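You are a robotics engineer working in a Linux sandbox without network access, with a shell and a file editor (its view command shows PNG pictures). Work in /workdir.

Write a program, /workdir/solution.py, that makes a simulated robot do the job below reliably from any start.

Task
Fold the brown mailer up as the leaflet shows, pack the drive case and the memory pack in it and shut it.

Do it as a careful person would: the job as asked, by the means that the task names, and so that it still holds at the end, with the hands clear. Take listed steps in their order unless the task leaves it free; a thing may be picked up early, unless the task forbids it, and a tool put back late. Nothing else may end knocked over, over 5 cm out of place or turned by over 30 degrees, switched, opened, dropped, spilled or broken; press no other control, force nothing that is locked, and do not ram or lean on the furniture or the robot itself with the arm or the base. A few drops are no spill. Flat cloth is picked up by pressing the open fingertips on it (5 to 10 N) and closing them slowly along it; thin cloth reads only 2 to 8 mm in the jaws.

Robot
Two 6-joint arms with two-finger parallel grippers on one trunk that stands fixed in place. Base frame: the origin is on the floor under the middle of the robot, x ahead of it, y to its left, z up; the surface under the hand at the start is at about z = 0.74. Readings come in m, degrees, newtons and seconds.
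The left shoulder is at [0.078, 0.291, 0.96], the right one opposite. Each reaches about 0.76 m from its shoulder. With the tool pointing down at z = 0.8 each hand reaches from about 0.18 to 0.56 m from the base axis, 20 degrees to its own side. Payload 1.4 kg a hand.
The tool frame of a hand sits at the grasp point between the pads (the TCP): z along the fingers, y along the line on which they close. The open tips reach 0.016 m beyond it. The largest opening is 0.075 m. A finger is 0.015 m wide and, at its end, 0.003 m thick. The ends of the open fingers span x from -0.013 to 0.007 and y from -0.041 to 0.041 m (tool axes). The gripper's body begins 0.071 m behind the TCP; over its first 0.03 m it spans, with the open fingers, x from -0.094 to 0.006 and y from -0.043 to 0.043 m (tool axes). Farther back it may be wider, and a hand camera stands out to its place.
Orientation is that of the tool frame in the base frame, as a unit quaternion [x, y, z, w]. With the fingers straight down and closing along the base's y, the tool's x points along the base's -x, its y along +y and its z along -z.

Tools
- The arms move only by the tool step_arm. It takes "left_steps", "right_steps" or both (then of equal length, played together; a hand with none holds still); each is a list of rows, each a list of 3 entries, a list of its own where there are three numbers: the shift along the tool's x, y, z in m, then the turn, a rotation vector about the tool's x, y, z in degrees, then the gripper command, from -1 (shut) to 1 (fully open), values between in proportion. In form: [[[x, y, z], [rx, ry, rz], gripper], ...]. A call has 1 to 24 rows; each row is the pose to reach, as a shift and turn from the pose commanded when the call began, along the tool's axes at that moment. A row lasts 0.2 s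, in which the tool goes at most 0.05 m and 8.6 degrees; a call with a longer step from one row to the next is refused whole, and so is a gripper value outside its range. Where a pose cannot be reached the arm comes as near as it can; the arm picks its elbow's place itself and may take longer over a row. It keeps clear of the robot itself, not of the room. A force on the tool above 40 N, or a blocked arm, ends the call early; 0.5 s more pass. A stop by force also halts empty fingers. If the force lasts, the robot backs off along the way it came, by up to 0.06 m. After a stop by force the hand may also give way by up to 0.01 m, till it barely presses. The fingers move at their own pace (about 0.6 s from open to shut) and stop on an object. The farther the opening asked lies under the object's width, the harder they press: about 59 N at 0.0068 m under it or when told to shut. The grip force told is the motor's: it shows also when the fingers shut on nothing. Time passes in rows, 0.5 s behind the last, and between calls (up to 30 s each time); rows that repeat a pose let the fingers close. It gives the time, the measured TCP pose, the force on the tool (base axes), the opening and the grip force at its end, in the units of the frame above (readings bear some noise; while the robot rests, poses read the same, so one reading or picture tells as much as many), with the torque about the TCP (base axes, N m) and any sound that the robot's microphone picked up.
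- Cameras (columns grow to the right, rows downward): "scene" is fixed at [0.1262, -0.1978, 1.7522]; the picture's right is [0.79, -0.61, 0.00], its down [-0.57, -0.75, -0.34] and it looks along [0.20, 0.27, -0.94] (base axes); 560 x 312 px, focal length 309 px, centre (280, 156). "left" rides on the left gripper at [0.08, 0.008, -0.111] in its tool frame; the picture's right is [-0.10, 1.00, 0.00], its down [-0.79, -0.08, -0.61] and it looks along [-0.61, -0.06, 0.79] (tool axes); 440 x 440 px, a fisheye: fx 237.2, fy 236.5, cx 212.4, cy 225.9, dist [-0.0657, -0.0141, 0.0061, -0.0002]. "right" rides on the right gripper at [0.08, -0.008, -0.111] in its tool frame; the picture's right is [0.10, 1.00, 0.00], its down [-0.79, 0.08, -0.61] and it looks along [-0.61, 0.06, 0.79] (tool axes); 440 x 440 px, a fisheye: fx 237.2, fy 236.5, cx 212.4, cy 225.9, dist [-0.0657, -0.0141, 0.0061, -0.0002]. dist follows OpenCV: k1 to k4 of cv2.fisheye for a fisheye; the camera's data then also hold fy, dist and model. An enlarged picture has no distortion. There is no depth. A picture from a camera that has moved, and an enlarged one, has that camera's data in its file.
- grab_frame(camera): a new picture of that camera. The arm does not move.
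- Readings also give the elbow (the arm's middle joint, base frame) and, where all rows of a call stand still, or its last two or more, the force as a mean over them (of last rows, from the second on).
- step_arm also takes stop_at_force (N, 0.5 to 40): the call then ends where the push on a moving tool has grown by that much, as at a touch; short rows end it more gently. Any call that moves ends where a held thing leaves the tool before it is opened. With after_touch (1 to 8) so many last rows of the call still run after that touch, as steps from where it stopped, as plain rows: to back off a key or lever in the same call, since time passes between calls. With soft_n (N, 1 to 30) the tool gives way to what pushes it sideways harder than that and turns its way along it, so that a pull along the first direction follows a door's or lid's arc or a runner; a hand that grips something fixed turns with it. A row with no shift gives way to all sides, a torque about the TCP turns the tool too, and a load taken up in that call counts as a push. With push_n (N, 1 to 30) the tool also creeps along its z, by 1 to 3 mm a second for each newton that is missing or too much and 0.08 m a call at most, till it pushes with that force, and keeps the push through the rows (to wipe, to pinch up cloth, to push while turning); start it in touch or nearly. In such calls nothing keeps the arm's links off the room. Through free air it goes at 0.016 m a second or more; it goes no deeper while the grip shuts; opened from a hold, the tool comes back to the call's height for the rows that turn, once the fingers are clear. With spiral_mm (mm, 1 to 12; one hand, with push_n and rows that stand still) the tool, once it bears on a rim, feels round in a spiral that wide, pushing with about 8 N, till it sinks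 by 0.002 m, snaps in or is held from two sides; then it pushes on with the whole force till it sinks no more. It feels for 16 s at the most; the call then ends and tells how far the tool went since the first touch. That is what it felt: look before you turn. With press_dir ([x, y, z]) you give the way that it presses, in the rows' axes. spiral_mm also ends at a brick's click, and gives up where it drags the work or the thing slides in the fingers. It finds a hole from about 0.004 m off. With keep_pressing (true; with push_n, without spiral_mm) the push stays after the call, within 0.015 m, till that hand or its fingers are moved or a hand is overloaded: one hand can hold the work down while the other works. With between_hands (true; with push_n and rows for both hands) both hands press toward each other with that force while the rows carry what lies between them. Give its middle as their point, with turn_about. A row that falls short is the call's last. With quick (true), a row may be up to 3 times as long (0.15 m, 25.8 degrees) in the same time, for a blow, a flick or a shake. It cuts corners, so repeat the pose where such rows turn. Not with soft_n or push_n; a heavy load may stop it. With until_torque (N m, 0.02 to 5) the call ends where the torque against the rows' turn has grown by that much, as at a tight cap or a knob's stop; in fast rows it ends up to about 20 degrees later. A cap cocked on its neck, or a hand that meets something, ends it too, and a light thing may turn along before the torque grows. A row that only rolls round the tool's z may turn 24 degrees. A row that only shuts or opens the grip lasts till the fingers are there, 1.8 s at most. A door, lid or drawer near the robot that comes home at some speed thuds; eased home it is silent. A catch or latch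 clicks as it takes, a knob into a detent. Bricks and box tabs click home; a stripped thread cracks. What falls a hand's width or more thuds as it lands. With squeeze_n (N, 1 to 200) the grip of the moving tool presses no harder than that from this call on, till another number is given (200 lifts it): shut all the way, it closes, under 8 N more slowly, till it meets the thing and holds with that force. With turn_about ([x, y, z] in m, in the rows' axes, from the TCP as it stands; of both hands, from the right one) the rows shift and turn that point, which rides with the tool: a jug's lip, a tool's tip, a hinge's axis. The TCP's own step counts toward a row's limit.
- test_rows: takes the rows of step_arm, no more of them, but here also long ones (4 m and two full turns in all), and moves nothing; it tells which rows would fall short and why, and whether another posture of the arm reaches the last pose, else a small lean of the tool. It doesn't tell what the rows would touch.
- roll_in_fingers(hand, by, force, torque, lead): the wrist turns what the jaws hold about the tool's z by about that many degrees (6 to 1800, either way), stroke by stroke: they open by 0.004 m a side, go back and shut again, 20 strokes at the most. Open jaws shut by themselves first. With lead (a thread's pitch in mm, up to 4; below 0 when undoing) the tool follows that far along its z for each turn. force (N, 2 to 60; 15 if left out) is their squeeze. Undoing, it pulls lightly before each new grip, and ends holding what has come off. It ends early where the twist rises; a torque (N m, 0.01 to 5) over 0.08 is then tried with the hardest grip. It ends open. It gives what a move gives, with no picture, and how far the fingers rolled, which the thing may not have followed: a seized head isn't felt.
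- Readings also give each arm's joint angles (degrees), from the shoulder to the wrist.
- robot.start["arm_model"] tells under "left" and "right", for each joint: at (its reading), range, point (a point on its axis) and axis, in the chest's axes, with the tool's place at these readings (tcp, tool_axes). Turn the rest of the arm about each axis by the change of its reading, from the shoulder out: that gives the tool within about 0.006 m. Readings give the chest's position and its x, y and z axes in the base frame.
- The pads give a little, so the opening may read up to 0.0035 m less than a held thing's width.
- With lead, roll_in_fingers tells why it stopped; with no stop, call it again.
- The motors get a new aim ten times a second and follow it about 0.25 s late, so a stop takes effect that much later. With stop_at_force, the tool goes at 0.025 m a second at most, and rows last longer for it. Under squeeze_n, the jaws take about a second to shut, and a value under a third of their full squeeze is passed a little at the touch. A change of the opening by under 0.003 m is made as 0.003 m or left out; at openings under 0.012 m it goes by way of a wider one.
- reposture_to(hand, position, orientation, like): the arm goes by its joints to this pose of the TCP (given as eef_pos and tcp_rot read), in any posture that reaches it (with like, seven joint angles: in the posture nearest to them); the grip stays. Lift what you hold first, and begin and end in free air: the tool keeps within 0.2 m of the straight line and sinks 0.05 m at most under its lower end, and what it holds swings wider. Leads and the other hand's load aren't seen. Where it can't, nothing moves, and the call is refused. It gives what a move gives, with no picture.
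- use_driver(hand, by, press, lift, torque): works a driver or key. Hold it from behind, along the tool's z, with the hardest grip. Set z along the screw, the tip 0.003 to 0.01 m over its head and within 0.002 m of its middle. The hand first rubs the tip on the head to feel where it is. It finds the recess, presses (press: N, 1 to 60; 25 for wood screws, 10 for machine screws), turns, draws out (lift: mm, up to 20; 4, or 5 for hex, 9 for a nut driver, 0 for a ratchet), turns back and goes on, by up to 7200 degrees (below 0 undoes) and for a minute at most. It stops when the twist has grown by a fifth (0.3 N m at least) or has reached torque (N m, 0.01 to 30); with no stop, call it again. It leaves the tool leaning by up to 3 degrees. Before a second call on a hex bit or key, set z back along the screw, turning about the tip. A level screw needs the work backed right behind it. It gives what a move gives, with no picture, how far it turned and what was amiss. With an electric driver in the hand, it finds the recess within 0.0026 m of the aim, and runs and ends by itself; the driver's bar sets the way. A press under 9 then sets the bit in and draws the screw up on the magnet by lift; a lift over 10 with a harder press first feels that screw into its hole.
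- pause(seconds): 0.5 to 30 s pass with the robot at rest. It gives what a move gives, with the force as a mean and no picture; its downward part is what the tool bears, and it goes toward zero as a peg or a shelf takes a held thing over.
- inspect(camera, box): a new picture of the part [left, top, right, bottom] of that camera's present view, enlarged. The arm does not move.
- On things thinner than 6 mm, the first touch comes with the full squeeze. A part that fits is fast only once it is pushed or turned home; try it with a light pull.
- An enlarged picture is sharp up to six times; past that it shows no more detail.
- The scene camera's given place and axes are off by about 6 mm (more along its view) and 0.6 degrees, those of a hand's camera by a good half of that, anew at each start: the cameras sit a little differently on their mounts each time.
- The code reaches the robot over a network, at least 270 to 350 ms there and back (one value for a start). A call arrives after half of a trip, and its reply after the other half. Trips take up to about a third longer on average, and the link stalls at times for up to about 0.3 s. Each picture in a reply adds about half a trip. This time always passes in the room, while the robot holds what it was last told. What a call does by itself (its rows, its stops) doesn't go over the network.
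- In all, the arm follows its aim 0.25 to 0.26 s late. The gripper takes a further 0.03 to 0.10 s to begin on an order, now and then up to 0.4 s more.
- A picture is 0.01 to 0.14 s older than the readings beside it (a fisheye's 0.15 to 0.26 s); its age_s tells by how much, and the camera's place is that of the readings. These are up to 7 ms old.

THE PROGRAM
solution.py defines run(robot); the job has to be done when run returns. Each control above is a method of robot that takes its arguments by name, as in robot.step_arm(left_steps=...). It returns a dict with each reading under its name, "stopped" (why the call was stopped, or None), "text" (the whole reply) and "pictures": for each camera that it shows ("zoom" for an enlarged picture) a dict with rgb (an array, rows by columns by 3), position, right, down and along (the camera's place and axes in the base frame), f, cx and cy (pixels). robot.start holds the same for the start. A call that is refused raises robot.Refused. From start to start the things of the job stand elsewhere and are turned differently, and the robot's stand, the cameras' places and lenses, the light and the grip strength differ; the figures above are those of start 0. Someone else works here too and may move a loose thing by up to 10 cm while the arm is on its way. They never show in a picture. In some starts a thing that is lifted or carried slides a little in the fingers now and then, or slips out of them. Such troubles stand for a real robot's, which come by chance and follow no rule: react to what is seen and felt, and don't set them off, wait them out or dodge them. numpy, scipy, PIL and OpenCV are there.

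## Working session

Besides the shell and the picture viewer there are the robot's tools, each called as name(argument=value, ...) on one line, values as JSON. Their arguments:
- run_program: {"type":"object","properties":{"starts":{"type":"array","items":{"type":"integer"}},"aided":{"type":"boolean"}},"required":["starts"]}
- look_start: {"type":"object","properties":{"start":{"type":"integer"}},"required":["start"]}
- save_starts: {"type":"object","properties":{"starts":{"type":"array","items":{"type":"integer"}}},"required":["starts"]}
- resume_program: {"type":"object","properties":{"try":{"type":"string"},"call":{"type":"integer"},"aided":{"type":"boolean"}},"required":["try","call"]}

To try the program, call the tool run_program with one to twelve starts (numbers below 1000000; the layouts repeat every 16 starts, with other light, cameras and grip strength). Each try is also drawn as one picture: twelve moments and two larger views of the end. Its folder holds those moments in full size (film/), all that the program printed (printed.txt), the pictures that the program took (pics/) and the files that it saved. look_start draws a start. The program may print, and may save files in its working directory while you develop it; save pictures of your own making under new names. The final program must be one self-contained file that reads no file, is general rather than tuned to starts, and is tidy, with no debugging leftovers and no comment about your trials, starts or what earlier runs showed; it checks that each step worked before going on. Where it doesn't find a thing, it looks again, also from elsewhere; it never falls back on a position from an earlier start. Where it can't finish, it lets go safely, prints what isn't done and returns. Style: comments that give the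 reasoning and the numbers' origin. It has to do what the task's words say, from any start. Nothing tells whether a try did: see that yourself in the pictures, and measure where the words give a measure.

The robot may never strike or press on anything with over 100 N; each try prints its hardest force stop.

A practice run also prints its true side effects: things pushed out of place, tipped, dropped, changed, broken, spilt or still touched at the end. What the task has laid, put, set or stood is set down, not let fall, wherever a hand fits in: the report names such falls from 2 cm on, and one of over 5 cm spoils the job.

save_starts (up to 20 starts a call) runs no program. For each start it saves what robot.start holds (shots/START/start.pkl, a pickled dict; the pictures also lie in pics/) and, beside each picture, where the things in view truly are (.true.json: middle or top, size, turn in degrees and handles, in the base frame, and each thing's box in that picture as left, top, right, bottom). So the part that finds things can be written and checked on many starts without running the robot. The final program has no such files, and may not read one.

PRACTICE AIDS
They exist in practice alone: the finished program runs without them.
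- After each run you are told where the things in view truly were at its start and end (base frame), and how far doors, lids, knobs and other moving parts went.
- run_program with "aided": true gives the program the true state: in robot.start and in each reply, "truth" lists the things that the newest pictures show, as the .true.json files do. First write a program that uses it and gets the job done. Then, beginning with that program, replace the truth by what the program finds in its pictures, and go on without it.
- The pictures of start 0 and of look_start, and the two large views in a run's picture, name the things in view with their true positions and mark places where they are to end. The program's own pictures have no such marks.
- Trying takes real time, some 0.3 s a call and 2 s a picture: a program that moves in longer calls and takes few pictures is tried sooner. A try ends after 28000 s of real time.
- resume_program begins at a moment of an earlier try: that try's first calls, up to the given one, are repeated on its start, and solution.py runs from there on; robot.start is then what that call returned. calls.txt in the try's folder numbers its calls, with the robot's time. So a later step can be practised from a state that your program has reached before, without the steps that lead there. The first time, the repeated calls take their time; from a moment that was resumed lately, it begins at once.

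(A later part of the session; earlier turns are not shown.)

resume_program(try="047_start3", call=137, aided=true)

```text
start 3: the program ran to its end; ended at 350 s after 11 calls; force stops 0; side effects: mailer front is still touched; picture: runs/052_start3/film.png
truly, at the start (base frame, m): brown mailer middle [0.383, -0.011, 0.741], turned -83.0 degrees; drive case middle [0.408, 0.301, 0.748], turned -161.0 degrees; brown mailer inside top [0.387, -0.011, 0.743], turned -83.0 degrees; memory pack middle [0.384, -0.375, 0.748], turned -52.0 degrees; brown mailer right inner wall middle [0.408, -0.201, 0.741], turned to 0.0 degrees (shut 90.0, open 0.0); brown mailer right wall top middle [0.404, -0.168, 0.741], turned to 0.0 degrees (shut 90.0, open 0.0); brown mailer right front ear middle [0.316, -0.135, 0.741], turned to -0.0 degrees (shut 90.0, open 0.0); brown mailer right outer wall middle [0.4, -0.134, 0.741], turned to -0.0 degrees (shut 90.0, open 0.0); brown mailer left front ear middle [0.286, 0.091, 0.741], turned to -0.0 degrees (shut 90.0, open 0.0); brown mailer right back ear middle [0.481, -0.113, 0.741], turned to 0.0 degrees (shut 90.0, open 0.0); brown mailer left outer wall middle [0.367, 0.112, 0.741], turned to -0.0 degrees (shut 90.0, open 0.0); brown mailer left wall top middle [0.363, 0.145, 0.741], turned to 0.0 degrees (shut 90.0, open 0.0); brown mailer left inner wall middle [0.358, 0.178, 0.741], turned to 0.0 degrees (shut 90.0, open 0.0); brown mailer front wall middle [0.3, -0.022, 0.741], turned to 0.0 degrees (shut 90.0, open 0.0); brown mailer back wall middle [0.467, 0.0, 0.741], turned to -0.0 degrees (shut 90.0, open 0.0); brown mailer left back ear middle [0.451, 0.112, 0.741], turned to 0.0 degrees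 (shut 90.0, open 0.0)
truly, at the end (base frame, m): brown mailer middle [0.431, -0.006, 0.741], turned -90.0 degrees; drive case middle [0.408, 0.301, 0.748], turned -161.0 degrees; brown mailer inside top [0.435, -0.006, 0.743], turned -90.0 degrees; memory pack middle [0.384, -0.375, 0.748], turned -52.0 degrees; brown mailer right front ear middle [0.372, -0.119, 0.771], turned to -10.0 degrees (shut 90.0, open 0.0); brown mailer left wall top middle [0.431, 0.084, 0.803], turned to 80.4 degrees (shut 90.0, open 0.0); brown mailer front wall middle [0.377, -0.006, 0.772], turned to 90.6 degrees (shut 90.0, open 0.0); brown mailer left front ear middle [0.401, 0.084, 0.77], turned to 89.5 degrees (shut 90.0, open 0.0); brown mailer left inner wall middle [0.431, 0.08, 0.774], turned to 98.8 degrees (shut 90.0, open 0.0); brown mailer left outer wall middle [0.431, 0.087, 0.772], turned to 89.6 degrees (shut 90.0, open 0.0); brown mailer right outer wall middle [0.43, -0.13, 0.742], turned to 0.2 degrees (shut 90.0, open 0.0); brown mailer left back ear middle [0.463, 0.084, 0.771], turned to 89.5 degrees (shut 90.0, open 0.0); brown mailer left lid wing middle [0.488, 0.098, 0.855], turned to 1.3 degrees (shut 90.0, open 0.0); brown mailer right wall top middle [0.43, -0.164, 0.742], turned to -0.0 degrees (shut 90.0, open 0.0); brown mailer right back ear middle [0.49, -0.12, 0.77], turned to -10.5 degrees (shut 90.0, open 0.0); brown mailer back wall middle [0.486, -0.007, 0.772], turned to 87.8 degrees (shut 90.0, open 0.0)
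truly, parts that move: brown mailer right inner wall turns from 90 (shut) to 0 (open) degrees: 0 at the start, 0 to 0 on the way, 0 at the end; brown mailer right wall top turns from 90 (shut) to 0 (open) degrees: 0 at the start, 0 to 0 on the way, -0 at the end; brown mailer right front ear turns from 90 (shut) to 0 (open) degrees: -0 at the start, -10 to -0 on the way, -10 at the end; brown mailer right outer wall turns from 90 (shut) to 0 (open) degrees: -0 at the start, -0 to 0.2 on the way, 0.2 at the end; brown mailer left front ear turns from 90 (shut) to 0 (open) degrees: -0 at the start, -0 to 89.8 on the way, 89.5 at the end; brown mailer right back ear turns from 90 (shut) to 0 (open) degrees: 0 at the start, -10.5 to 0 on the way, -10.5 at the end; brown mailer left outer wall turns from 90 (shut) to 0 (open) degrees: -0 at the start, -0 to 90.3 on the way, 89.6 at the end; brown mailer left wall top turns from 90 (shut) to 0 (open) degrees: 0 at the start, 0 to 96.1 on the way, 80.4 at the end
start [420.   -3.3   0.2] [430 -5 742 y0 t0] front=91 back=85 lid=1 outerL=90 topL=96 innerL=60 wingL=1 feR=-10 beR=-10
down [-23.   78.7  21.6] [-1.1  0.1  1.6] 32.2 1.0 (88.8, 96.1, 55.7, array([57.2,  8.2])) lean 0.3 [-0.02, 0.03, -0.02]
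shut [-22.2  88.9  22.5] [-0.5 -1.4  3.6] 8.4 58.9 (89.9, 71.0, 109.1, array([86.7,  3. ])) lean 0.2 [0.17, 0.03, 0.03]
press [-22.9  88.9  21.6] [-0.3 -0.8  6.6] 8.8 20.8 (89.9, 71.2, 109.0, array([86.8,  3. ])) lean 0.5 [0.1, -0.16, -0.01]
10 [-23.6  88.8  20.5] [-0.6 -0.7  7.8] 8.8 20.6 (89.9, 71.2, 108.9, array([86.7,  3. ])) lean 0.4 [0.08, -0.03, 0.01]
15 [-24.4  89.3  19.8] [-0.5 -1.  12.5] 8.8 20.9 (89.9, 71.3, 108.8, array([86.7,  3. ])) lean 0.5 [0.1, -0.04, 0.03]
20 [-26.   89.7  18.1] [ 0.5 -2.1 19. ] 8.8 21.4 (89.8, 74.2, 106.0, array([86.7,  2.7])) lean 0.4 [0.16, -0.01, 0.02]
TEXT ['heard: click, click']
1 [-25.6  91.6  17.3] [ 0.1 -1.2 20.9] 9.1 20.8 (90.3, 80.4, 100.0, array([86.7,  1.9])) lean -1.5 [-0.1, -0.09, 0.01]
back [-21.9  88.9  21.4] [-0.9 -0.8  4.3] 9.1 21.2 (89.9, 80.4, 100.0, array([86.7,  1.9])) lean 0.0 [0.04, -0.1, 0.08]
rolled [420.8  -4.7  -0.1] [431 -6 741 y0 t0] front=91 back=88 feL=90 outerL=90 topL=80 innerL=99 wingL=1 feR=-10 beR=-10
```

```bash
cd /workdir
cat dev/src/55_free.py dev/src/60_calib.py dev/src/70_fold.py; cat dev/e26.py dev/off.py dev/clear.py
```

```text
# ------------------------------------------------------------------ free air

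# The hand's shape in the tool frame, from its stated sizes and its own camera's pictures.
# A finger is a blade: straight on the camera's side, sloping to the motor on the other.
FINGER = np.array([(x, y, z) for z in (16, 8, 0, -10, -20, -30, -40, -50, -60, -70)
                   for x, in grid((np.interp(z, (-50, -28, 16), (-94, -48, -5)), 6.5), step=14)
                   for y in (0, np.interp(z, (-62, -45, -16, 16), (30, 21, 8.7, 2.4)))])
HOUSING = np.concatenate([grid((-94, 6), (-48, 48), (-105, -71), step=20),
                          grid((-78, -10), (-34, 34), (-160, -125), step=24),
                          grid((10, 50), (-8, 8), (-135, -118), step=20),
                          grid((70, 100), (-24, 24), (-138, -102), step=18)])
# Spheres (middle, radius) that the robot keeps clear of its own stand, as test_rows tells.
GUARDED = np.array([(86, 7, -121, 33), (30, 0, -128, 30), (-34, 0, -60, 85), (-35, 0, -155, 57),
                    (0, -32, 0, 35), (0, 32, 0, 35)], float)


def hand_points(T, opening):
    finger = FINGER + opening / 2 * Y
    return apply(T, np.concatenate([finger, finger * (1, -1, 1), HOUSING]))


def forearm_points(arm, q):
    """Points along the middle of the forearm and the wrist, which are 38 mm thick about it."""
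    T, joints, _ = arm.chain(q + arm.bend(q, arm.way, arm.error))
    line = apply(arm.foot(arm.error), [*joints[2:5], apply(T, (-44, 0, -150))])
    return along_edges([line], 25)[0]


def gap_to_stand(T):
    P = apply(T, GUARDED[:, :3])
    a, b = P[:, 0] - 146, np.abs(P[:, 2] - 824) - 26
    inside = np.minimum(np.maximum(a, b), 0)
    return (np.hypot(np.maximum(a, 0), np.maximum(b, 0)) + inside - GUARDED[:, 3]).min()


def free_way(rig, arm, T, things, wanted=22.0):
    """Poses that take the arm to T, `wanted` mm clear of the points `things` and of the robot.

    Near an end that is itself closer, the way only must not get any closer than that.
    """
    other = rig.arms[arm is rig.left]
    opening = max(arm.opening, 37.5 * (arm.grip + 1))
    solids = ((cKDTree(things), 0), (cKDTree(hand_points(other.goal, other.opening)), 12),
              (cKDTree(forearm_points(other, other.aim)), 45))

    def gaps(P, q):
        hand, links = hand_points(P, opening), forearm_points(arm, q)
        near = [min(tree.query(hand, distance_upper_bound=110)[0].min(),
                    tree.query(links, distance_upper_bound=150)[0].min() - 38) - radius
                for tree, radius in solids]
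        return np.array([*near, gap_to_stand(P), hand[:, 2].min() - TABLE])

    ends = gaps(arm.goal, arm.aim), gaps(T, arm.angles_for(T, arm.aim)[0])
    needed, best = np.minimum(*ends) - 4, (-np.inf, None)
    detours = [np.array([back, out * arm.side, up]) for up in (0, 45, 90, 150, 220)
               for out in (0, 70, 150) for back in (0, -70)]
    for detour in sorted(detours, key=np.linalg.norm):
        level = max(arm.goal[2, 3], T[2, 3])
        stops = [shifted(P, detour + (level - P[2, 3]) * Z) for P in (arm.goal, T)]
        stops = [T] if not detour.any() else stops + [T]
        way, start, q = [], arm.goal, arm.aim
        for stop in stops:
            leg, q = swing(arm, start, q, stop)
            way, start = way + leg, stop
        worst = -np.inf if any(miss > 2 for *_, miss in way) else np.inf
        tips = np.array([P[:3, 3] for P, *_ in way])
        from_ends = np.linalg.norm(tips[:, None] - [arm.goal[:3, 3], T[:3, 3]], axis=2).min(1)
        for (P, q, _), mm in zip(way, from_ends):
            if worst < best[0]:
                break
            worst = min(worst, (gaps(P, q) - np.minimum(needed + 0.1 * mm, wanted)).min())
        if best[1] is None or worst > best[0] + 1.5 or worst >= 0:
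            best = worst, way
        if worst >= 0:
            break
    print("      way", arm.name, len(best[1]), round(best[0], 1), detour) if best[0] < 0 else None
    return [P for P, *_ in best[1]]


def swing(arm, A, q, B, speed=24):
    """The way from pose A, at angles q, to pose B: the tips go straight, the joints turn evenly.

    Returns (pose, angles, miss) for each row, and the angles at B.
    """
    goal = arm.angles_for(B, q)[0]
    ends = [apply(P, TIP * Z) for P in (A, B)]

    def at(f):
        R = B[:3, :3] if f == 1 else arm.true_pose(q + (goal - q) * f)[:3, :3]
        return pose(ends[0] + (ends[1] - ends[0]) * f - TIP * R[:, 2], R)

    coarse = [at(f) for f in np.linspace(0, 1, 5)]
    n = 4 * max(max(mm / speed, deg / 7.5) for mm, deg in map(apart, coarse, coarse[1:]))
    rows = []
    for f in steps(0, 1, 1 / max(n, 1)):
        rows.append((at(f), *arm.angles_for(at(f), q + (goal - q) * f)))
    return rows, goal
# ------------------------------------------------------------------ calibration

def hand(tip, heading, lean=0.0, toward=0.0):
    """Tool pose with the fingertips at `tip`.

    The camera looks toward `heading` (degrees about z); the fingers point down, and by `lean`
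    degrees toward the direction `toward`.
    """
    R = rot(rot(Z, toward) @ -Y, lean) @ rot(Z, heading) @ DOWN
    return pose(np.asarray(tip, float) - TIP * R[:, 2], R)


def park(rig, *arms):
    rig.move({arm: rig.swing(arm, hand((280, 430 * arm.side, 960), 0)) for arm in arms})


def calibrate(rig, place):
    """Picture the flat blank from several postures of each arm and fit the arms' errors."""
    sights, seats = [], {}
    middle = apply(on_table(*place), (60, 0, 0))
    park(rig, *rig.arms)
    for arm in rig.arms:
        s, views = arm.side, []
        # (x, y from the blank's middle, height, heading, lean, toward), as for the left arm
        for dx, dy, z, heading, lean, toward in (
                (-90, 120, 130, -50, 0, 0), (-120, 20, 70, -10, 25, 0), (-60, 150, 60, -110, 35, -90),
                (20, 100, 90, -150, 10, -120), (-20, 30, 70, -70, 20, -30), (-130, -40, 70, 30, 30, -40),
                (-80, 80, 100, 10, 20, -100)):
            T = hand(middle + (dx, s * dy, z), s * heading, lean, s * toward)
            if arm.angles_for(T, arm.aim)[1] > 1:
                print("skip", arm.name, dx, dy)
                continue
            rig.move({arm: rig.swing(arm, T) + [T]})
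            view = rig.look(arm)
            guess = inv(on_table(*place)) @ view.camera
            tries = [(0, 0)] if views else [(0, 0), (4, 0), (-4, 0), (0, 4), (0, -4)]
            camera, info, count = max(
                (camera_from_blank(view, guess @ twist(np.array([0, 0, 0, a, b, 0]) * DEG))
                 for a, b in tries), key=lambda fit: fit[2])
            print(arm.name, count, gap(guess, camera)[:3])
            if count > 100:
                views.append(view)
                sights.append((arm, view.q, view.way, camera, info))
                if len(views) == 1:
                    place = fit_arms(rig.arms, sights, seats, place, np.array([8, 8, 1.]))[0]
        seats[arm] = seat_from_fingers(arm, views)
        park(rig, arm)
    place, r = fit_arms(rig.arms, sights, seats, place, np.array([8, 8, 1.]))
    print("calibration", place, r.reshape(-1, 6).std(0))
    for arm in rig.arms:
        arm.goal = arm.true_pose(arm.aim)
    return place




# ------------------------------------------------------------------ ways of handling the card

OPEN, SHUT = 1.0, -1.0
PAD = np.array([0, 38.1, TIP])      # the end of a pad of the open hand


def come_down(rig, arm, T, force, grip, above=30):
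    """Bring the fingertips down to T from above and press there."""
    arm.grip, over = grip, shifted(T, above * Z)
    rig.move({arm: rig.swing(arm, over) + [over] + stroke(over, T, 7) 
              + [(T, -f * force * Z) for f in (0.4, 0.8, 1)]})


def rise(rig, arm, by=40):
    rig.move({arm: [arm.goal] + stroke(arm.goal, shifted(arm.goal, by * Z), 20)})


def drag(rig, box, goal, spots):
    """Slide the blank to the place `goal` under a fingertip of each hand, set on `spots`."""
    move = np.r_[goal[:2] - box.place[:2], wrap(goal[2] - box.place[2])]
    n = int(max(np.linalg.norm(move[:2]) / 8, abs(move[2]) / 2.5)) + 1
    overs, paths = {}, {}
    for arm, spot in spots.items():
        tips = [apply(on_table(*(box.place + move * i / n)), np.r_[spot, THICK]) for i in range(n + 1)]
        poses = [hand(tip, -20 * arm.side, 20, -45 * arm.side) for tip in tips]
        over, arm.grip = shifted(poses[0], 30 * Z), SHUT
        overs[arm] = rig.swing(arm, over)
        paths[arm] = stroke(over, poses[0], 7) + [(poses[0], -6 * Z)] * 2
        paths[arm] += [(T, 3 * unit(b - a + 1e-9) - 6 * Z) for T, a, b in zip(poses[1:], tips, tips[1:])]
        paths[arm] += [paths[arm][-1], (poses[-1], -3 * Z), poses[-1]] + stroke(poses[-1], shifted(poses[-1], 40 * Z), 20)
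    rig.move(overs)
    rig.move(paths)
    box.place = np.array(goal, float)
def roll(rig,box,J,side):
    arm=J.arm[side]
    first=J.side_hand(side,238,6,0,50); over=shifted(first,60*Z)
    rig.move({arm:rig.swing(arm,over)+stroke(over,first,15)})
    for k,P in enumerate(J.roll_path()):
        n=(24,7,3,3)[k]
        for i in range(0,len(P),n):
            rig.move({arm:[(J.side_hand(side,*p[:4]),J.way(side,(0,*p[4:])),grip_for(p[2])) for p in P[i:i+n]]})
            note(rig,box,arm,np.round(P[i:i+n][-1][:4]),(0,side*arm.opening/2,TIP))
        if k==1: J.dwell(3); peek(rig,box,'up',arm.name)
    T=J.side_hand(side,89,19,0,0)
    rig.move({arm:[(T,-4*Z,SHUT)]*5}); note(rig,box,arm,'shut'); print(arm.opening)
    rig.move({arm:[(T,NO_LOAD,grip_for(34))]*4+stroke(T,T@pose(-85*Z),20)})
    peek(rig,box,'rolled',arm.name)
def run(robot):
    rig,d=load_state(robot,STATE); L,R=rig.arms; box=boxed(d); J=Job(rig,box)
    J.hold_floor(-1,(20,15),-30,30,-90,24); note(rig,box,R,'hold'); from_truth(box,rig.reply)
    J.overfold_front(9); rise(rig,L,30); peek(rig,box,'front')
    rise(rig,R,30); J.go(-1,box.hand(-1,(60,190,130),0,50,-90))
    J.hold_floor(1,(0,145),0,32,-73,24); note(rig,box,L,'hold'); peek(rig,box,'held')
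    J.overfold_back(9); peek(rig,box,'back')
    rise(rig,L,70); peek(rig,box,'free')
    save_state(rig,'s2',box=box.__dict__)
    J.pinch_front(-1); peek(rig,box,'pinched')
    J.carry(-1,(420,0,0)); J.press(-1,14); peek(rig,box,'moved')
    J.fold_ear('back',1,146); peek(rig,box,'back ear')
    J.fold_ear('front',1,134); peek(rig,box,'front ear')
    J.nudge_lid(1); peek(rig,box,'nudged')
    save_state(rig,'s3',box=box.__dict__)
# offline access to the sources
import glob,pickle
exec(''.join(open(f).read() for f in sorted(glob.glob('/workdir/dev/src/[1-8]*.py')))+open('/workdir/dev/devutil.py').read())
def offline(path):
    class Rb: start={}
    return load_state(Rb,base64.b64encode(open(path,'rb').read()))
# offline clearance checks: exec after off.py
from scipy.spatial import cKDTree
def box_pts(x0,x1,y0,y1,z0,z1,st=8):
    g=[np.linspace(a,b,max(2,int((b-a)/st)+1)) for a,b in ((x0,x1),(y0,y1),(z0,z1))]
    P=np.stack(np.meshgrid(*g,indexing='ij'),-1).reshape(-1,3)
    return P[(P[:,0]==x0)|(P[:,0]==x1)|(P[:,1]==y0)|(P[:,1]==y1)|(P[:,2]==z0)|(P[:,2]==z1)]
def _finger():
    out=[]
    for z in np.r_[np.arange(16,-30,-2.),np.arange(-30,-72,-4.)]:
        x0=np.interp(z,[-71,-50,-28,16],[-94,-94,-48,-5]); t=np.interp(z,[-71,-62,-45,-16,-9,16],[30,30,21,8.7,6.4,2.4])
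        for x in np.linspace(x0,6.5,max(3,int((6.5-x0)/4))): out+=[(x,0,z),(x,t,z)]
    return np.array(out)
FING=_finger()
BODY=np.r_[box_pts(-94,6,-48,48,-105,-71),box_pts(-78,-10,-34,34,-160,-105)]
def hand_parts(arm,T,g):
    cam=np.r_[box_pts(70,100,-16,16,-138,-102)+(0,8*arm.side,0),box_pts(-10,70,-8,8,-135,-118)]
    f=FING+(0,g/2,0); F=np.r_[f,f*(1,-1,1)]; tip=F[:,2]>6
    return {'tip':apply(T,F[tip]),'fing':apply(T,F[~tip]),'body':apply(T,BODY),'cam':apply(T,cam)}
def link_pts(arm,q):
    T,p,a=arm.chain(q+arm.bend(q,arm.way,arm.error)); F=arm.foot(arm.error)
    L=[p[2],p[3],p[4],apply(T,(-44,0,-150))]
    return apply(F,np.concatenate([np.linspace(a,b,12) for a,b in zip(L,L[1:])]))
def poly_dist(poly,Q):
    a=np.array(poly,float); b=np.roll(a,-1,0); d=b-a
    t=np.clip(((Q[:,None]-a)*d).sum(2)/(d*d).sum(1),0,1); D=np.linalg.norm(Q[:,None]-a-t[...,None]*d,axis=2).min(1)
    up=(a[:,1]>Q[:,1:2])!=(b[:,1]>Q[:,1:2]); xx=a[:,0]+(Q[:,1:2]-a[:,1])*d[:,0]/np.where(d[:,1]==0,1e-9,d[:,1])
    return np.where((up&(Q[:,:1]<xx)).sum(1)%2==1,-D,D)
def panel_gap(box,P,far=40):
    res={}
    for k,T in box.panel_poses(None,getattr(box,'F',None)).items():
        Q=apply(inv(T),P); h=np.abs(Q[:,2]-THICK/2)-THICK/2; near=h<far
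        if not near.any(): continue
        d=poly_dist(PANELS[k][3],Q[near,:2]); res[k]=np.hypot(np.maximum(d,0),np.maximum(h[near],0)).min()
    return res
SPH=np.array([(86,7,-121,33),(30,0,-128,30),(-34,0,-60,85),(-35,0,-155,57),(0,-32,0,35),(0,32,0,35)],float)
def body_gap(arm,T):
    P=apply(T,SPH[:,:3]); a=P[:,0]-146; b=np.maximum(P[:,2]-850,798-P[:,2])
    return (np.hypot(np.maximum(a,0),np.maximum(b,0))+np.minimum(np.maximum(a,b),0)-SPH[:,3]).min()
def report(rig,box,hands,label='',lim=8):
    """hands: {arm:(T,opening)}"""
    s=label; clouds={}
    for arm,(T,g) in hands.items():
        q,m=arm.angles_for(T,getattr(arm,'last',arm.aim))
        if m>1: q,m=arm.angles_for(T,arm.home)
        if m<1: arm.last=q
        parts=hand_parts(arm,T,g); lk=link_pts(arm,q); clouds[arm]=(np.concatenate(list(parts.values())),lk)
        s+=f" | {arm.name[0].upper()} q={np.degrees(q).round().astype(int).tolist()}"+(f" MISS {m:.0f}" if m>1 else '')
        for n,P in parts.items():
            near=[f"{short(k)}:{v:.0f}" for k,v in panel_gap(box,P).items() if v<(lim if n!='tip' else 3)]
            if n!='tip' and P[:,2].min()-TABLE<(lim if n!='fing' else 1): near.append(f"table:{P[:,2].min()-TABLE:.0f}")
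            if near: s+=f" {n}({','.join(near)})"
        near=[f"{short(k)}:{v-40:.0f}" for k,v in panel_gap(box,lk,70).items() if v<60]
        if near: s+=f" link({','.join(near)})"
        d=body_gap(arm,T)
        if d<30: s+=f" base:{d:.0f}"
    if len(clouds)==2:
        (A,la),(B,lb)=clouds.values(); ta,tb=cKDTree(A),cKDTree(B)
        s+=f" | hands {ta.query(B)[0].min():.0f} links {min(ta.query(lb)[0].min()-38,tb.query(la)[0].min()-38,cKDTree(la).query(lb)[0].min()-76):.0f}"
    print(s)
def draw(rig,box,hands,name='/workdir/pics/m.png',sc=1.0):
    ims=[]; c=np.r_[box.place[:2],TABLE]
    for ax in ((-Y,-X,(300,260)),(X,-Z,(300,400)),(-Y,-Z,(300,400))):
        im=np.full((460,600,3),255,np.uint8); pr=lambda P:(np.c_[(P-c)@ax[0],(P-c)@ax[1]]*sc+ax[2]).round().astype(np.int32)
        for arm,(T,g) in hands.items():
            for p in pr(np.concatenate(list(hand_parts(arm,T,g).values()))): cv2.circle(im,tuple(map(int,p)),0,(200,0,0) if arm.side>0 else (0,0,200))
            cv2.polylines(im,[pr(link_pts(arm,arm.angles_for(T,getattr(arm,'last',arm.aim))[0]))],False,(120,120,120),3)
        for k,T in box.panel_poses().items(): cv2.polylines(im,[pr(apply(T,np.c_[np.array(PANELS[k][3]),np.full(len(PANELS[k][3]),1.4)]))],True,(0,110,160),1)
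        ims.append(im)
    cv2.imwrite(name,np.hstack(ims))
def _grid(poly,st=5):
    a=np.array(poly,float); lo,hi=a.min(0),a.max(0)
    G=np.stack(np.meshgrid(np.arange(lo[0],hi[0],st),np.arange(lo[1],hi[1],st)),-1).reshape(-1,2)
    G=np.r_[G[poly_dist(poly,G)<0],along_edges([poly+poly[:1]],st)[0]]
    return np.c_[G,np.full(len(G),1.4)]
GRID={k:_grid(p[3]) for k,p in PANELS.items()}
def cloud(folds,skip=()):
    """raised parts of the mailer, in its own frame (with table at TABLE)"""
    b=Mailer((0,0,0)); out=[np.array([[0,0,-1e3]])]
    for f in folds:
        for k,T in b.panel_poses(f).items():
            if k not in skip: P=apply(T,GRID[k]); out.append(P[P[:,2]>TABLE+5])
    return np.concatenate(out)
def hand_cloud(arm,T,g): return np.concatenate(list(hand_parts(arm,T,g).values()))
def margins(arm,T0,places):
    worst=1e9; base=1e9
    for pl in places:
        T=on_table(*pl)@inv(on_table(0,0,0))@T0; q,m=arm.angles_for(T,arm.home)
        if m>1: return -m,0
        worst=min(worst,np.degrees(np.minimum(q-arm.low,arm.high-q)).min(),np.degrees(q[2])-20)
        A=np.r_[apply(T,[(100,0,-120),(-94,0,-90),(0,45,-90),(0,-45,-90)])]; K=link_pts(arm,q)
        dd=lambda A:np.hypot(np.maximum(A[:,0]-135,0),np.maximum(np.abs(A[:,2]-895)-25,0)).min()
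        base=min(base,body_gap(arm,T))
    return worst,base
def search(arm,make,ranges,obst,others=None,g=0,places=((335,0,-15),(430,0,-15)),n=400,cost=lambda x:0,seed=0):
    """make(box,x)->T or list of T; maximise clearance"""
    rng=np.random.default_rng(seed); lo,hi=np.array(ranges,float).T; b=Mailer((0,0,0)); to=cKDTree(obst); th=cKDTree(others) if others is not None else None
    def ev(x,bar):
        Ts=make(b,x); Ts=Ts if isinstance(Ts,list) else [Ts]; c=h=t=99
        for T in Ts:
            p=hand_parts(arm,T,g); F=p['fing']; Ft=apply(inv(T),F)[:,2]; A=np.r_[p['body'],p['cam']]
            c=min(c,to.query(A,distance_upper_bound=60)[0].min(),(to.query(F,distance_upper_bound=60)[0]*np.maximum(1,40/(16-Ft))).min())
            t=min(t,A[:,2].min()-TABLE-3,((F[:,2]-TABLE)*np.maximum(1,60/(16-Ft))).min())
            if th is not None: h=min(h,th.query(np.r_[A,F],distance_upper_bound=99)[0].min())
        sc=lambda j,bs:min(c/15,t/12,h/40,j/15,bs/30,1.3)+0.02*min(c/15,2)+0.02*min(h/40,2)-cost(x)
        if sc(99,99)<bar: return -9,None
        j,bs=np.min([margins(arm,T,places) for T in Ts],0)
        return sc(j,bs),dict(card=c,table=t,hand=h,joint=j,base=bs)
    best=(-9,None,lo)
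    for i in range(n):
        x=rng.uniform(lo,hi) if i<n//2 else np.clip(best[2]+rng.normal(size=len(lo))*(hi-lo)*rng.choice([.02,.06]),lo,hi)
        s,info=ev(x,best[0])
        if s>best[0]: best=(s,info,x)
    print(round(best[0],2),best[2].round(),{k:round(float(v)) for k,v in best[1].items()}); return best[2]

def about(b,a):
    c=np.array([-54,0,1.4]); Rm=rot(-Y,a); b.F=b.frame@pose(c-Rm@c,Rm)
def touching(b,name,P,lo,hi,also=()):
    """largest fold angle (from hi down) at which cloud P touches the panel"""
    for f in np.arange(hi,lo,-1.):
        b.fold[name]=f; g=panel_gap(b,P)
        if min(g.get(k,9) for k in (name,*also))<0.5: break
    return f
```

```bash
cd /workdir; cat dev/src/30_view.py; cat dev/e23.py | head -40; cat dev/p5.py | head -60
```

```text
# ------------------------------------------------------------------ pictures

TIP = 16.0      # the fingertips end this far beyond the tool's origin


def stated_pose(picture):
    axes = np.array([picture["right"], picture["down"], picture["along"]], float).T
    return pose(np.array(picture["position"]) * 1000, Rotation.from_matrix(axes).as_matrix())


class View:
    """A picture with its lens and the best known pose of its camera."""

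    def __init__(self, picture, camera=None):
        self.lens, self.rgb = picture, np.asarray(picture["rgb"])
        self.camera = stated_pose(picture) if camera is None else camera
        smooth = cv2.GaussianBlur(self.rgb.astype(np.float32), (0, 0), 0.6)
        self.light = smooth.sum(2)
        self.red = smooth[..., 0] - smooth[..., 1]      # above zero on card, below on the mat

    def project(self, P, camera=None):
        lens = self.lens
        x, y, z = apply(inv(self.camera if camera is None else camera), np.atleast_2d(P)).T
        if "dist" in lens:
            r, k = np.hypot(x, y), lens["dist"]
            a = np.arctan2(r, z)
            a2 = a * a
            s = a * (1 + a2 * (k[0] + a2 * (k[1] + a2 * (k[2] + a2 * k[3])))) / (r + 1e-9)
        else:
            s = 1 / np.maximum(z, 1e-3)
        return np.c_[lens["cx"] + lens["f"] * x * s, lens["cy"] + lens.get("fy", lens["f"]) * y * s]

    @staticmethod
    def sample(image, uv):
        """Values at picture coordinates, in which a pixel's middle is at 0.5."""
        return map_coordinates(image, [uv[..., 1] - .5, uv[..., 0] - .5], order=1, cval=0)

    def across(self, P, way, out, camera=None):
        """Where edge points appear, and the normal of the edge there on the side of `out`."""
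        uv = self.project(P, camera)
        t = self.project(P + way, camera) - uv
        n = unit(np.c_[t[:, 1], -t[:, 0]] + 1e-9)
        return uv, n * np.sign(((self.project(P + out, camera) - uv) * n).sum(1))[:, None]


def strongest_step(profile, allowed, offsets, least):
    """Place of the steepest allowed fall in each profile, sampled every half pixel."""
    fall = profile[:, 4:-8] - profile[:, 8:-4]
    offsets = offsets[6:-6]
    score = np.where(allowed, fall, 0) * (1 - 0.3 * (offsets / offsets[-1]) ** 2)
    rows, k = np.arange(len(fall)), score.argmax(1)
    found = (score[rows, k] > least) & (k > 0) & (k < len(offsets) - 1)
    k = np.clip(k, 1, len(offsets) - 2)
    a, b, c = fall[rows, k - 1], fall[rows, k], fall[rows, k + 1]
    return offsets[k] + 0.5 * np.clip((a - c) / np.minimum(2 * (a - 2 * b + c), -1e-6), -1, 1), found


def card_edges(view, uv, n, reach):
    """How far along n from uv brown card gives way to green mat, and where it does at all."""
    offsets = np.arange(-reach - 3, reach + 3.01, 0.5)
    at = uv[:, None] + offsets[None, :, None] * n[:, None]
    red = view.sample(view.red, at)
    hue = red / (view.sample(view.light, at) + 60)
    return strongest_step(red, (hue[:, :-12] > 0.02) & (hue[:, 12:] < -0.025), offsets, 10)


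def finger_edges(view, uv, n, reach):
    """The same for a dark finger against anything lighter."""
    offsets = np.arange(-reach - 3, reach + 3.01, 0.5)
    light = view.sample(view.light, uv[:, None] + offsets[None, :, None] * n[:, None])
    return strongest_step(-light, light[:, :-12] < 0.75 * light[:, 12:], offsets, 25)


def solve_robust(residual, x, steps, pull, scale, rounds=4):
    """Gauss-Newton that lets residuals far over `scale` go.

    `pull` is the prior as (mean, spread). Returns the solution, its information matrix and
    the residuals.
    """
    mean, spread = pull
    for _ in range(rounds):
        r = residual(x)
        J = np.array([(residual(x + d) - r) / d.sum() for d in np.diag(steps)]).T
        weighted = J / (scale ** 2 + r ** 2)[:, None]
        info = weighted.T @ J
        x = x - np.linalg.solve(info + np.diag(spread ** -2.0),
                                weighted.T @ r + (x - mean) / spread ** 2)
    return x, info, residual(x)


def roll(rig,box,J,side):
    arm=J.arm[side]
    first=J.side_hand(side,238,6,0,50); over=shifted(first,60*Z)
    rig.move({arm:rig.swing(arm,over)+stroke(over,first,15)})
    for k,P in enumerate(J.roll_path()):
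        n=(24,7,3,3)[k]
        for i in range(0,len(P),n):
            rig.move({arm:[(J.side_hand(side,*p[:4]),J.way(side,(0,*p[4:])),grip_for(p[2])) for p in P[i:i+n]]})
            note(rig,box,arm,np.round(P[i:i+n][-1][:4]),(0,side*arm.opening/2,TIP))
        if k==1: J.dwell(3); peek(rig,box,'up',arm.name)
    T=J.side_hand(side,89,19,0,0)
    rig.move({arm:[(T,-4*Z,SHUT)]*5}); note(rig,box,arm,'shut'); print(arm.opening)
    rig.move({arm:[(T,NO_LOAD,grip_for(34))]*4+stroke(T,T@pose(-85*Z),20)})
    peek(rig,box,'rolled',arm.name)
def run(robot):
    rig,d=load_state(robot,STATE); L,R=rig.arms; box=boxed(d); J=Job(rig,box)
    from_truth(box,rig.reply)
    J.hold_floor(-1,(0,15),-20,20,-80,20)
    from_truth(box,rig.reply)
    J.open_side(1); peek(rig,box,'opened')
    J.pinch_side(1)
    rise(rig,R,60)
    J.get_under_lid(); peek(rig,box,'under')
    J.crease_front(); peek(rig,box,'front creased')
    J.crease_back(); peek(rig,box,'back creased')
    rise(rig,L,70); rig.move({L:rig.swing(L,box.hand(1,(-90,140,100),-80,30,-70))})
    rise(rig,R,60)
    save_state(rig,'s1',box=box.__dict__)
    J.hold_floor(-1,(20,15),-30,30,-90,26); note(rig,box,R,'hold'); from_truth(box,rig.reply)
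    J.overfold_front(148,17); rise(rig,L,70); peek(rig,box,'front')
    rise(rig,R,80); rig.move({R:rig.swing(R,box.hand(-1,(60,190,130),0,50,-90))})
    J.hold_floor(1,(0,145),0,32,-73,24); note(rig,box,L,'hold'); peek(rig,box,'held')
    J.overfold_back(148,12); peek(rig,box,'back')
    rise(rig,L,70); peek(rig,box,'free')
    save_state(rig,'s2',box=box.__dict__)
    rig.move({R:rig.swing(R,box.hand(-1,(-20,170,150),-60,30,-90))})
    J.pinch_front(-1); peek(rig,box,'pinched')
    J.carry(-1,(420,0,0)); J.press(-1,14); peek(rig,box,'moved')
    J.fold_ear('back',1,146); peek(rig,box,'back ear')
    J.nudge_lid(1); peek(rig,box,'nudged')
exec(open('/workdir/dev/off.py').read()); exec(open('/workdir/dev/clear.py').read())
import sys
rig,d=offline('/workdir/runs/036_start3/s.pkl'); L,R=rig.arms
def psearch(arm,keys,ranges,places=((345,0,-15),(420,0,-15)),n=500,seed=0,x0=None):
    """keys: list of (make(box,x)->T, obstacle cloud, other hand cloud, opening)"""
    rng=np.random.default_rng(seed); lo,hi=np.array(ranges,float).T; b=Mailer((0,0,0))
    K=[(m,cKDTree(o),cKDTree(h),g) for m,o,h,g in keys]
    def ev(x,bar):
        c=h=t=99; Ts=[]
        sc=lambda j,bs:min(c/15,t/12,h/40,j/15,bs/30,1.3)+0.03*min(c/15,2)+0.02*min(h/40,2)+0.02*min(t/12,2)
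        for make,to,th,g in K:
            T=make(b,x); Ts.append(T)
            p=hand_parts(arm,T,g); F=p['fing']; Ft=apply(inv(T),F)[:,2]; A=np.r_[p['body'],p['cam']]
            c=min(c,to.query(A,distance_upper_bound=40)[0].min(),(to.query(F,distance_upper_bound=40)[0]*np.maximum(1,40/(16-Ft))).min())
            t=min(t,A[:,2].min()-TABLE-3,((F[:,2]-TABLE)*np.maximum(1,60/(16-Ft))).min())
            if sc(99,99)<bar: return -9,None
            h=min(h,th.query(np.r_[A,F][::3],distance_upper_bound=80)[0].min())
        j,bs=np.min([margins(arm,T,places) for T in Ts],0)
        return sc(j,bs),dict(card=c,table=t,hand=h,joint=j,base=bs)
    best=(-9,None,lo)
    for i in range(n):
        x=rng.uniform(lo,hi) if i<n//3 else np.clip(best[2]+rng.normal(size=len(lo))*(hi-lo)*rng.choice([.02,.06,.12]),lo,hi)
        if i==0 and x0 is not None: x=np.array(x0,float)
        s,info=ev(x,best[0])
        if s>best[0]: best=(s,info,x)
    print(round(best[0],2),best[2].round(),{k:round(float(v)) for k,v in best[1].items()},flush=True); return best[2]
if __name__=='__main__':
  side=int(sys.argv[1]); A,B=(L,R) if side>0 else (R,L)
  for wall in ('front','back'):
    end=-1 if wall=='front' else 1
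    b0=Mailer((0,0,0)); H=hand_cloud(B,b0.hand(-side,(8,38,THICK),-90,27,-72),0); keys=[]
    for th in (0,40,80,118):
        f={'front':84,'back':84,('top',side):5,('inner',side):28 if side>0 else 0,(wall+' ear',side):th}
        if wall=='front': f['back ear',side]=72
        b0.fold.update(f)
        ear=(wall+' ear',side)
        E=apply(b0.panel_poses()[ear],GRID[ear]); O=np.r_[cloud([f],skip=(ear,)),E[E[:,2]>TABLE+45]]
        at=apply(b0.panel_poses(None,np.eye(4))[ear],(end*68,side*127,-4))*(1,side,1)
        keys.append((lambda b,x,at=at,k=th/118:b.hand(side,at,*(x[:3]+k*x[3:])),O,H,0))
    for seed in (0,1):
        print(wall,end=' '); psearch(A,keys,[(-90,70),(10,65),(-130,-30),(-50,50),(-20,20),(-50,50)],n=700,seed=seed)
```

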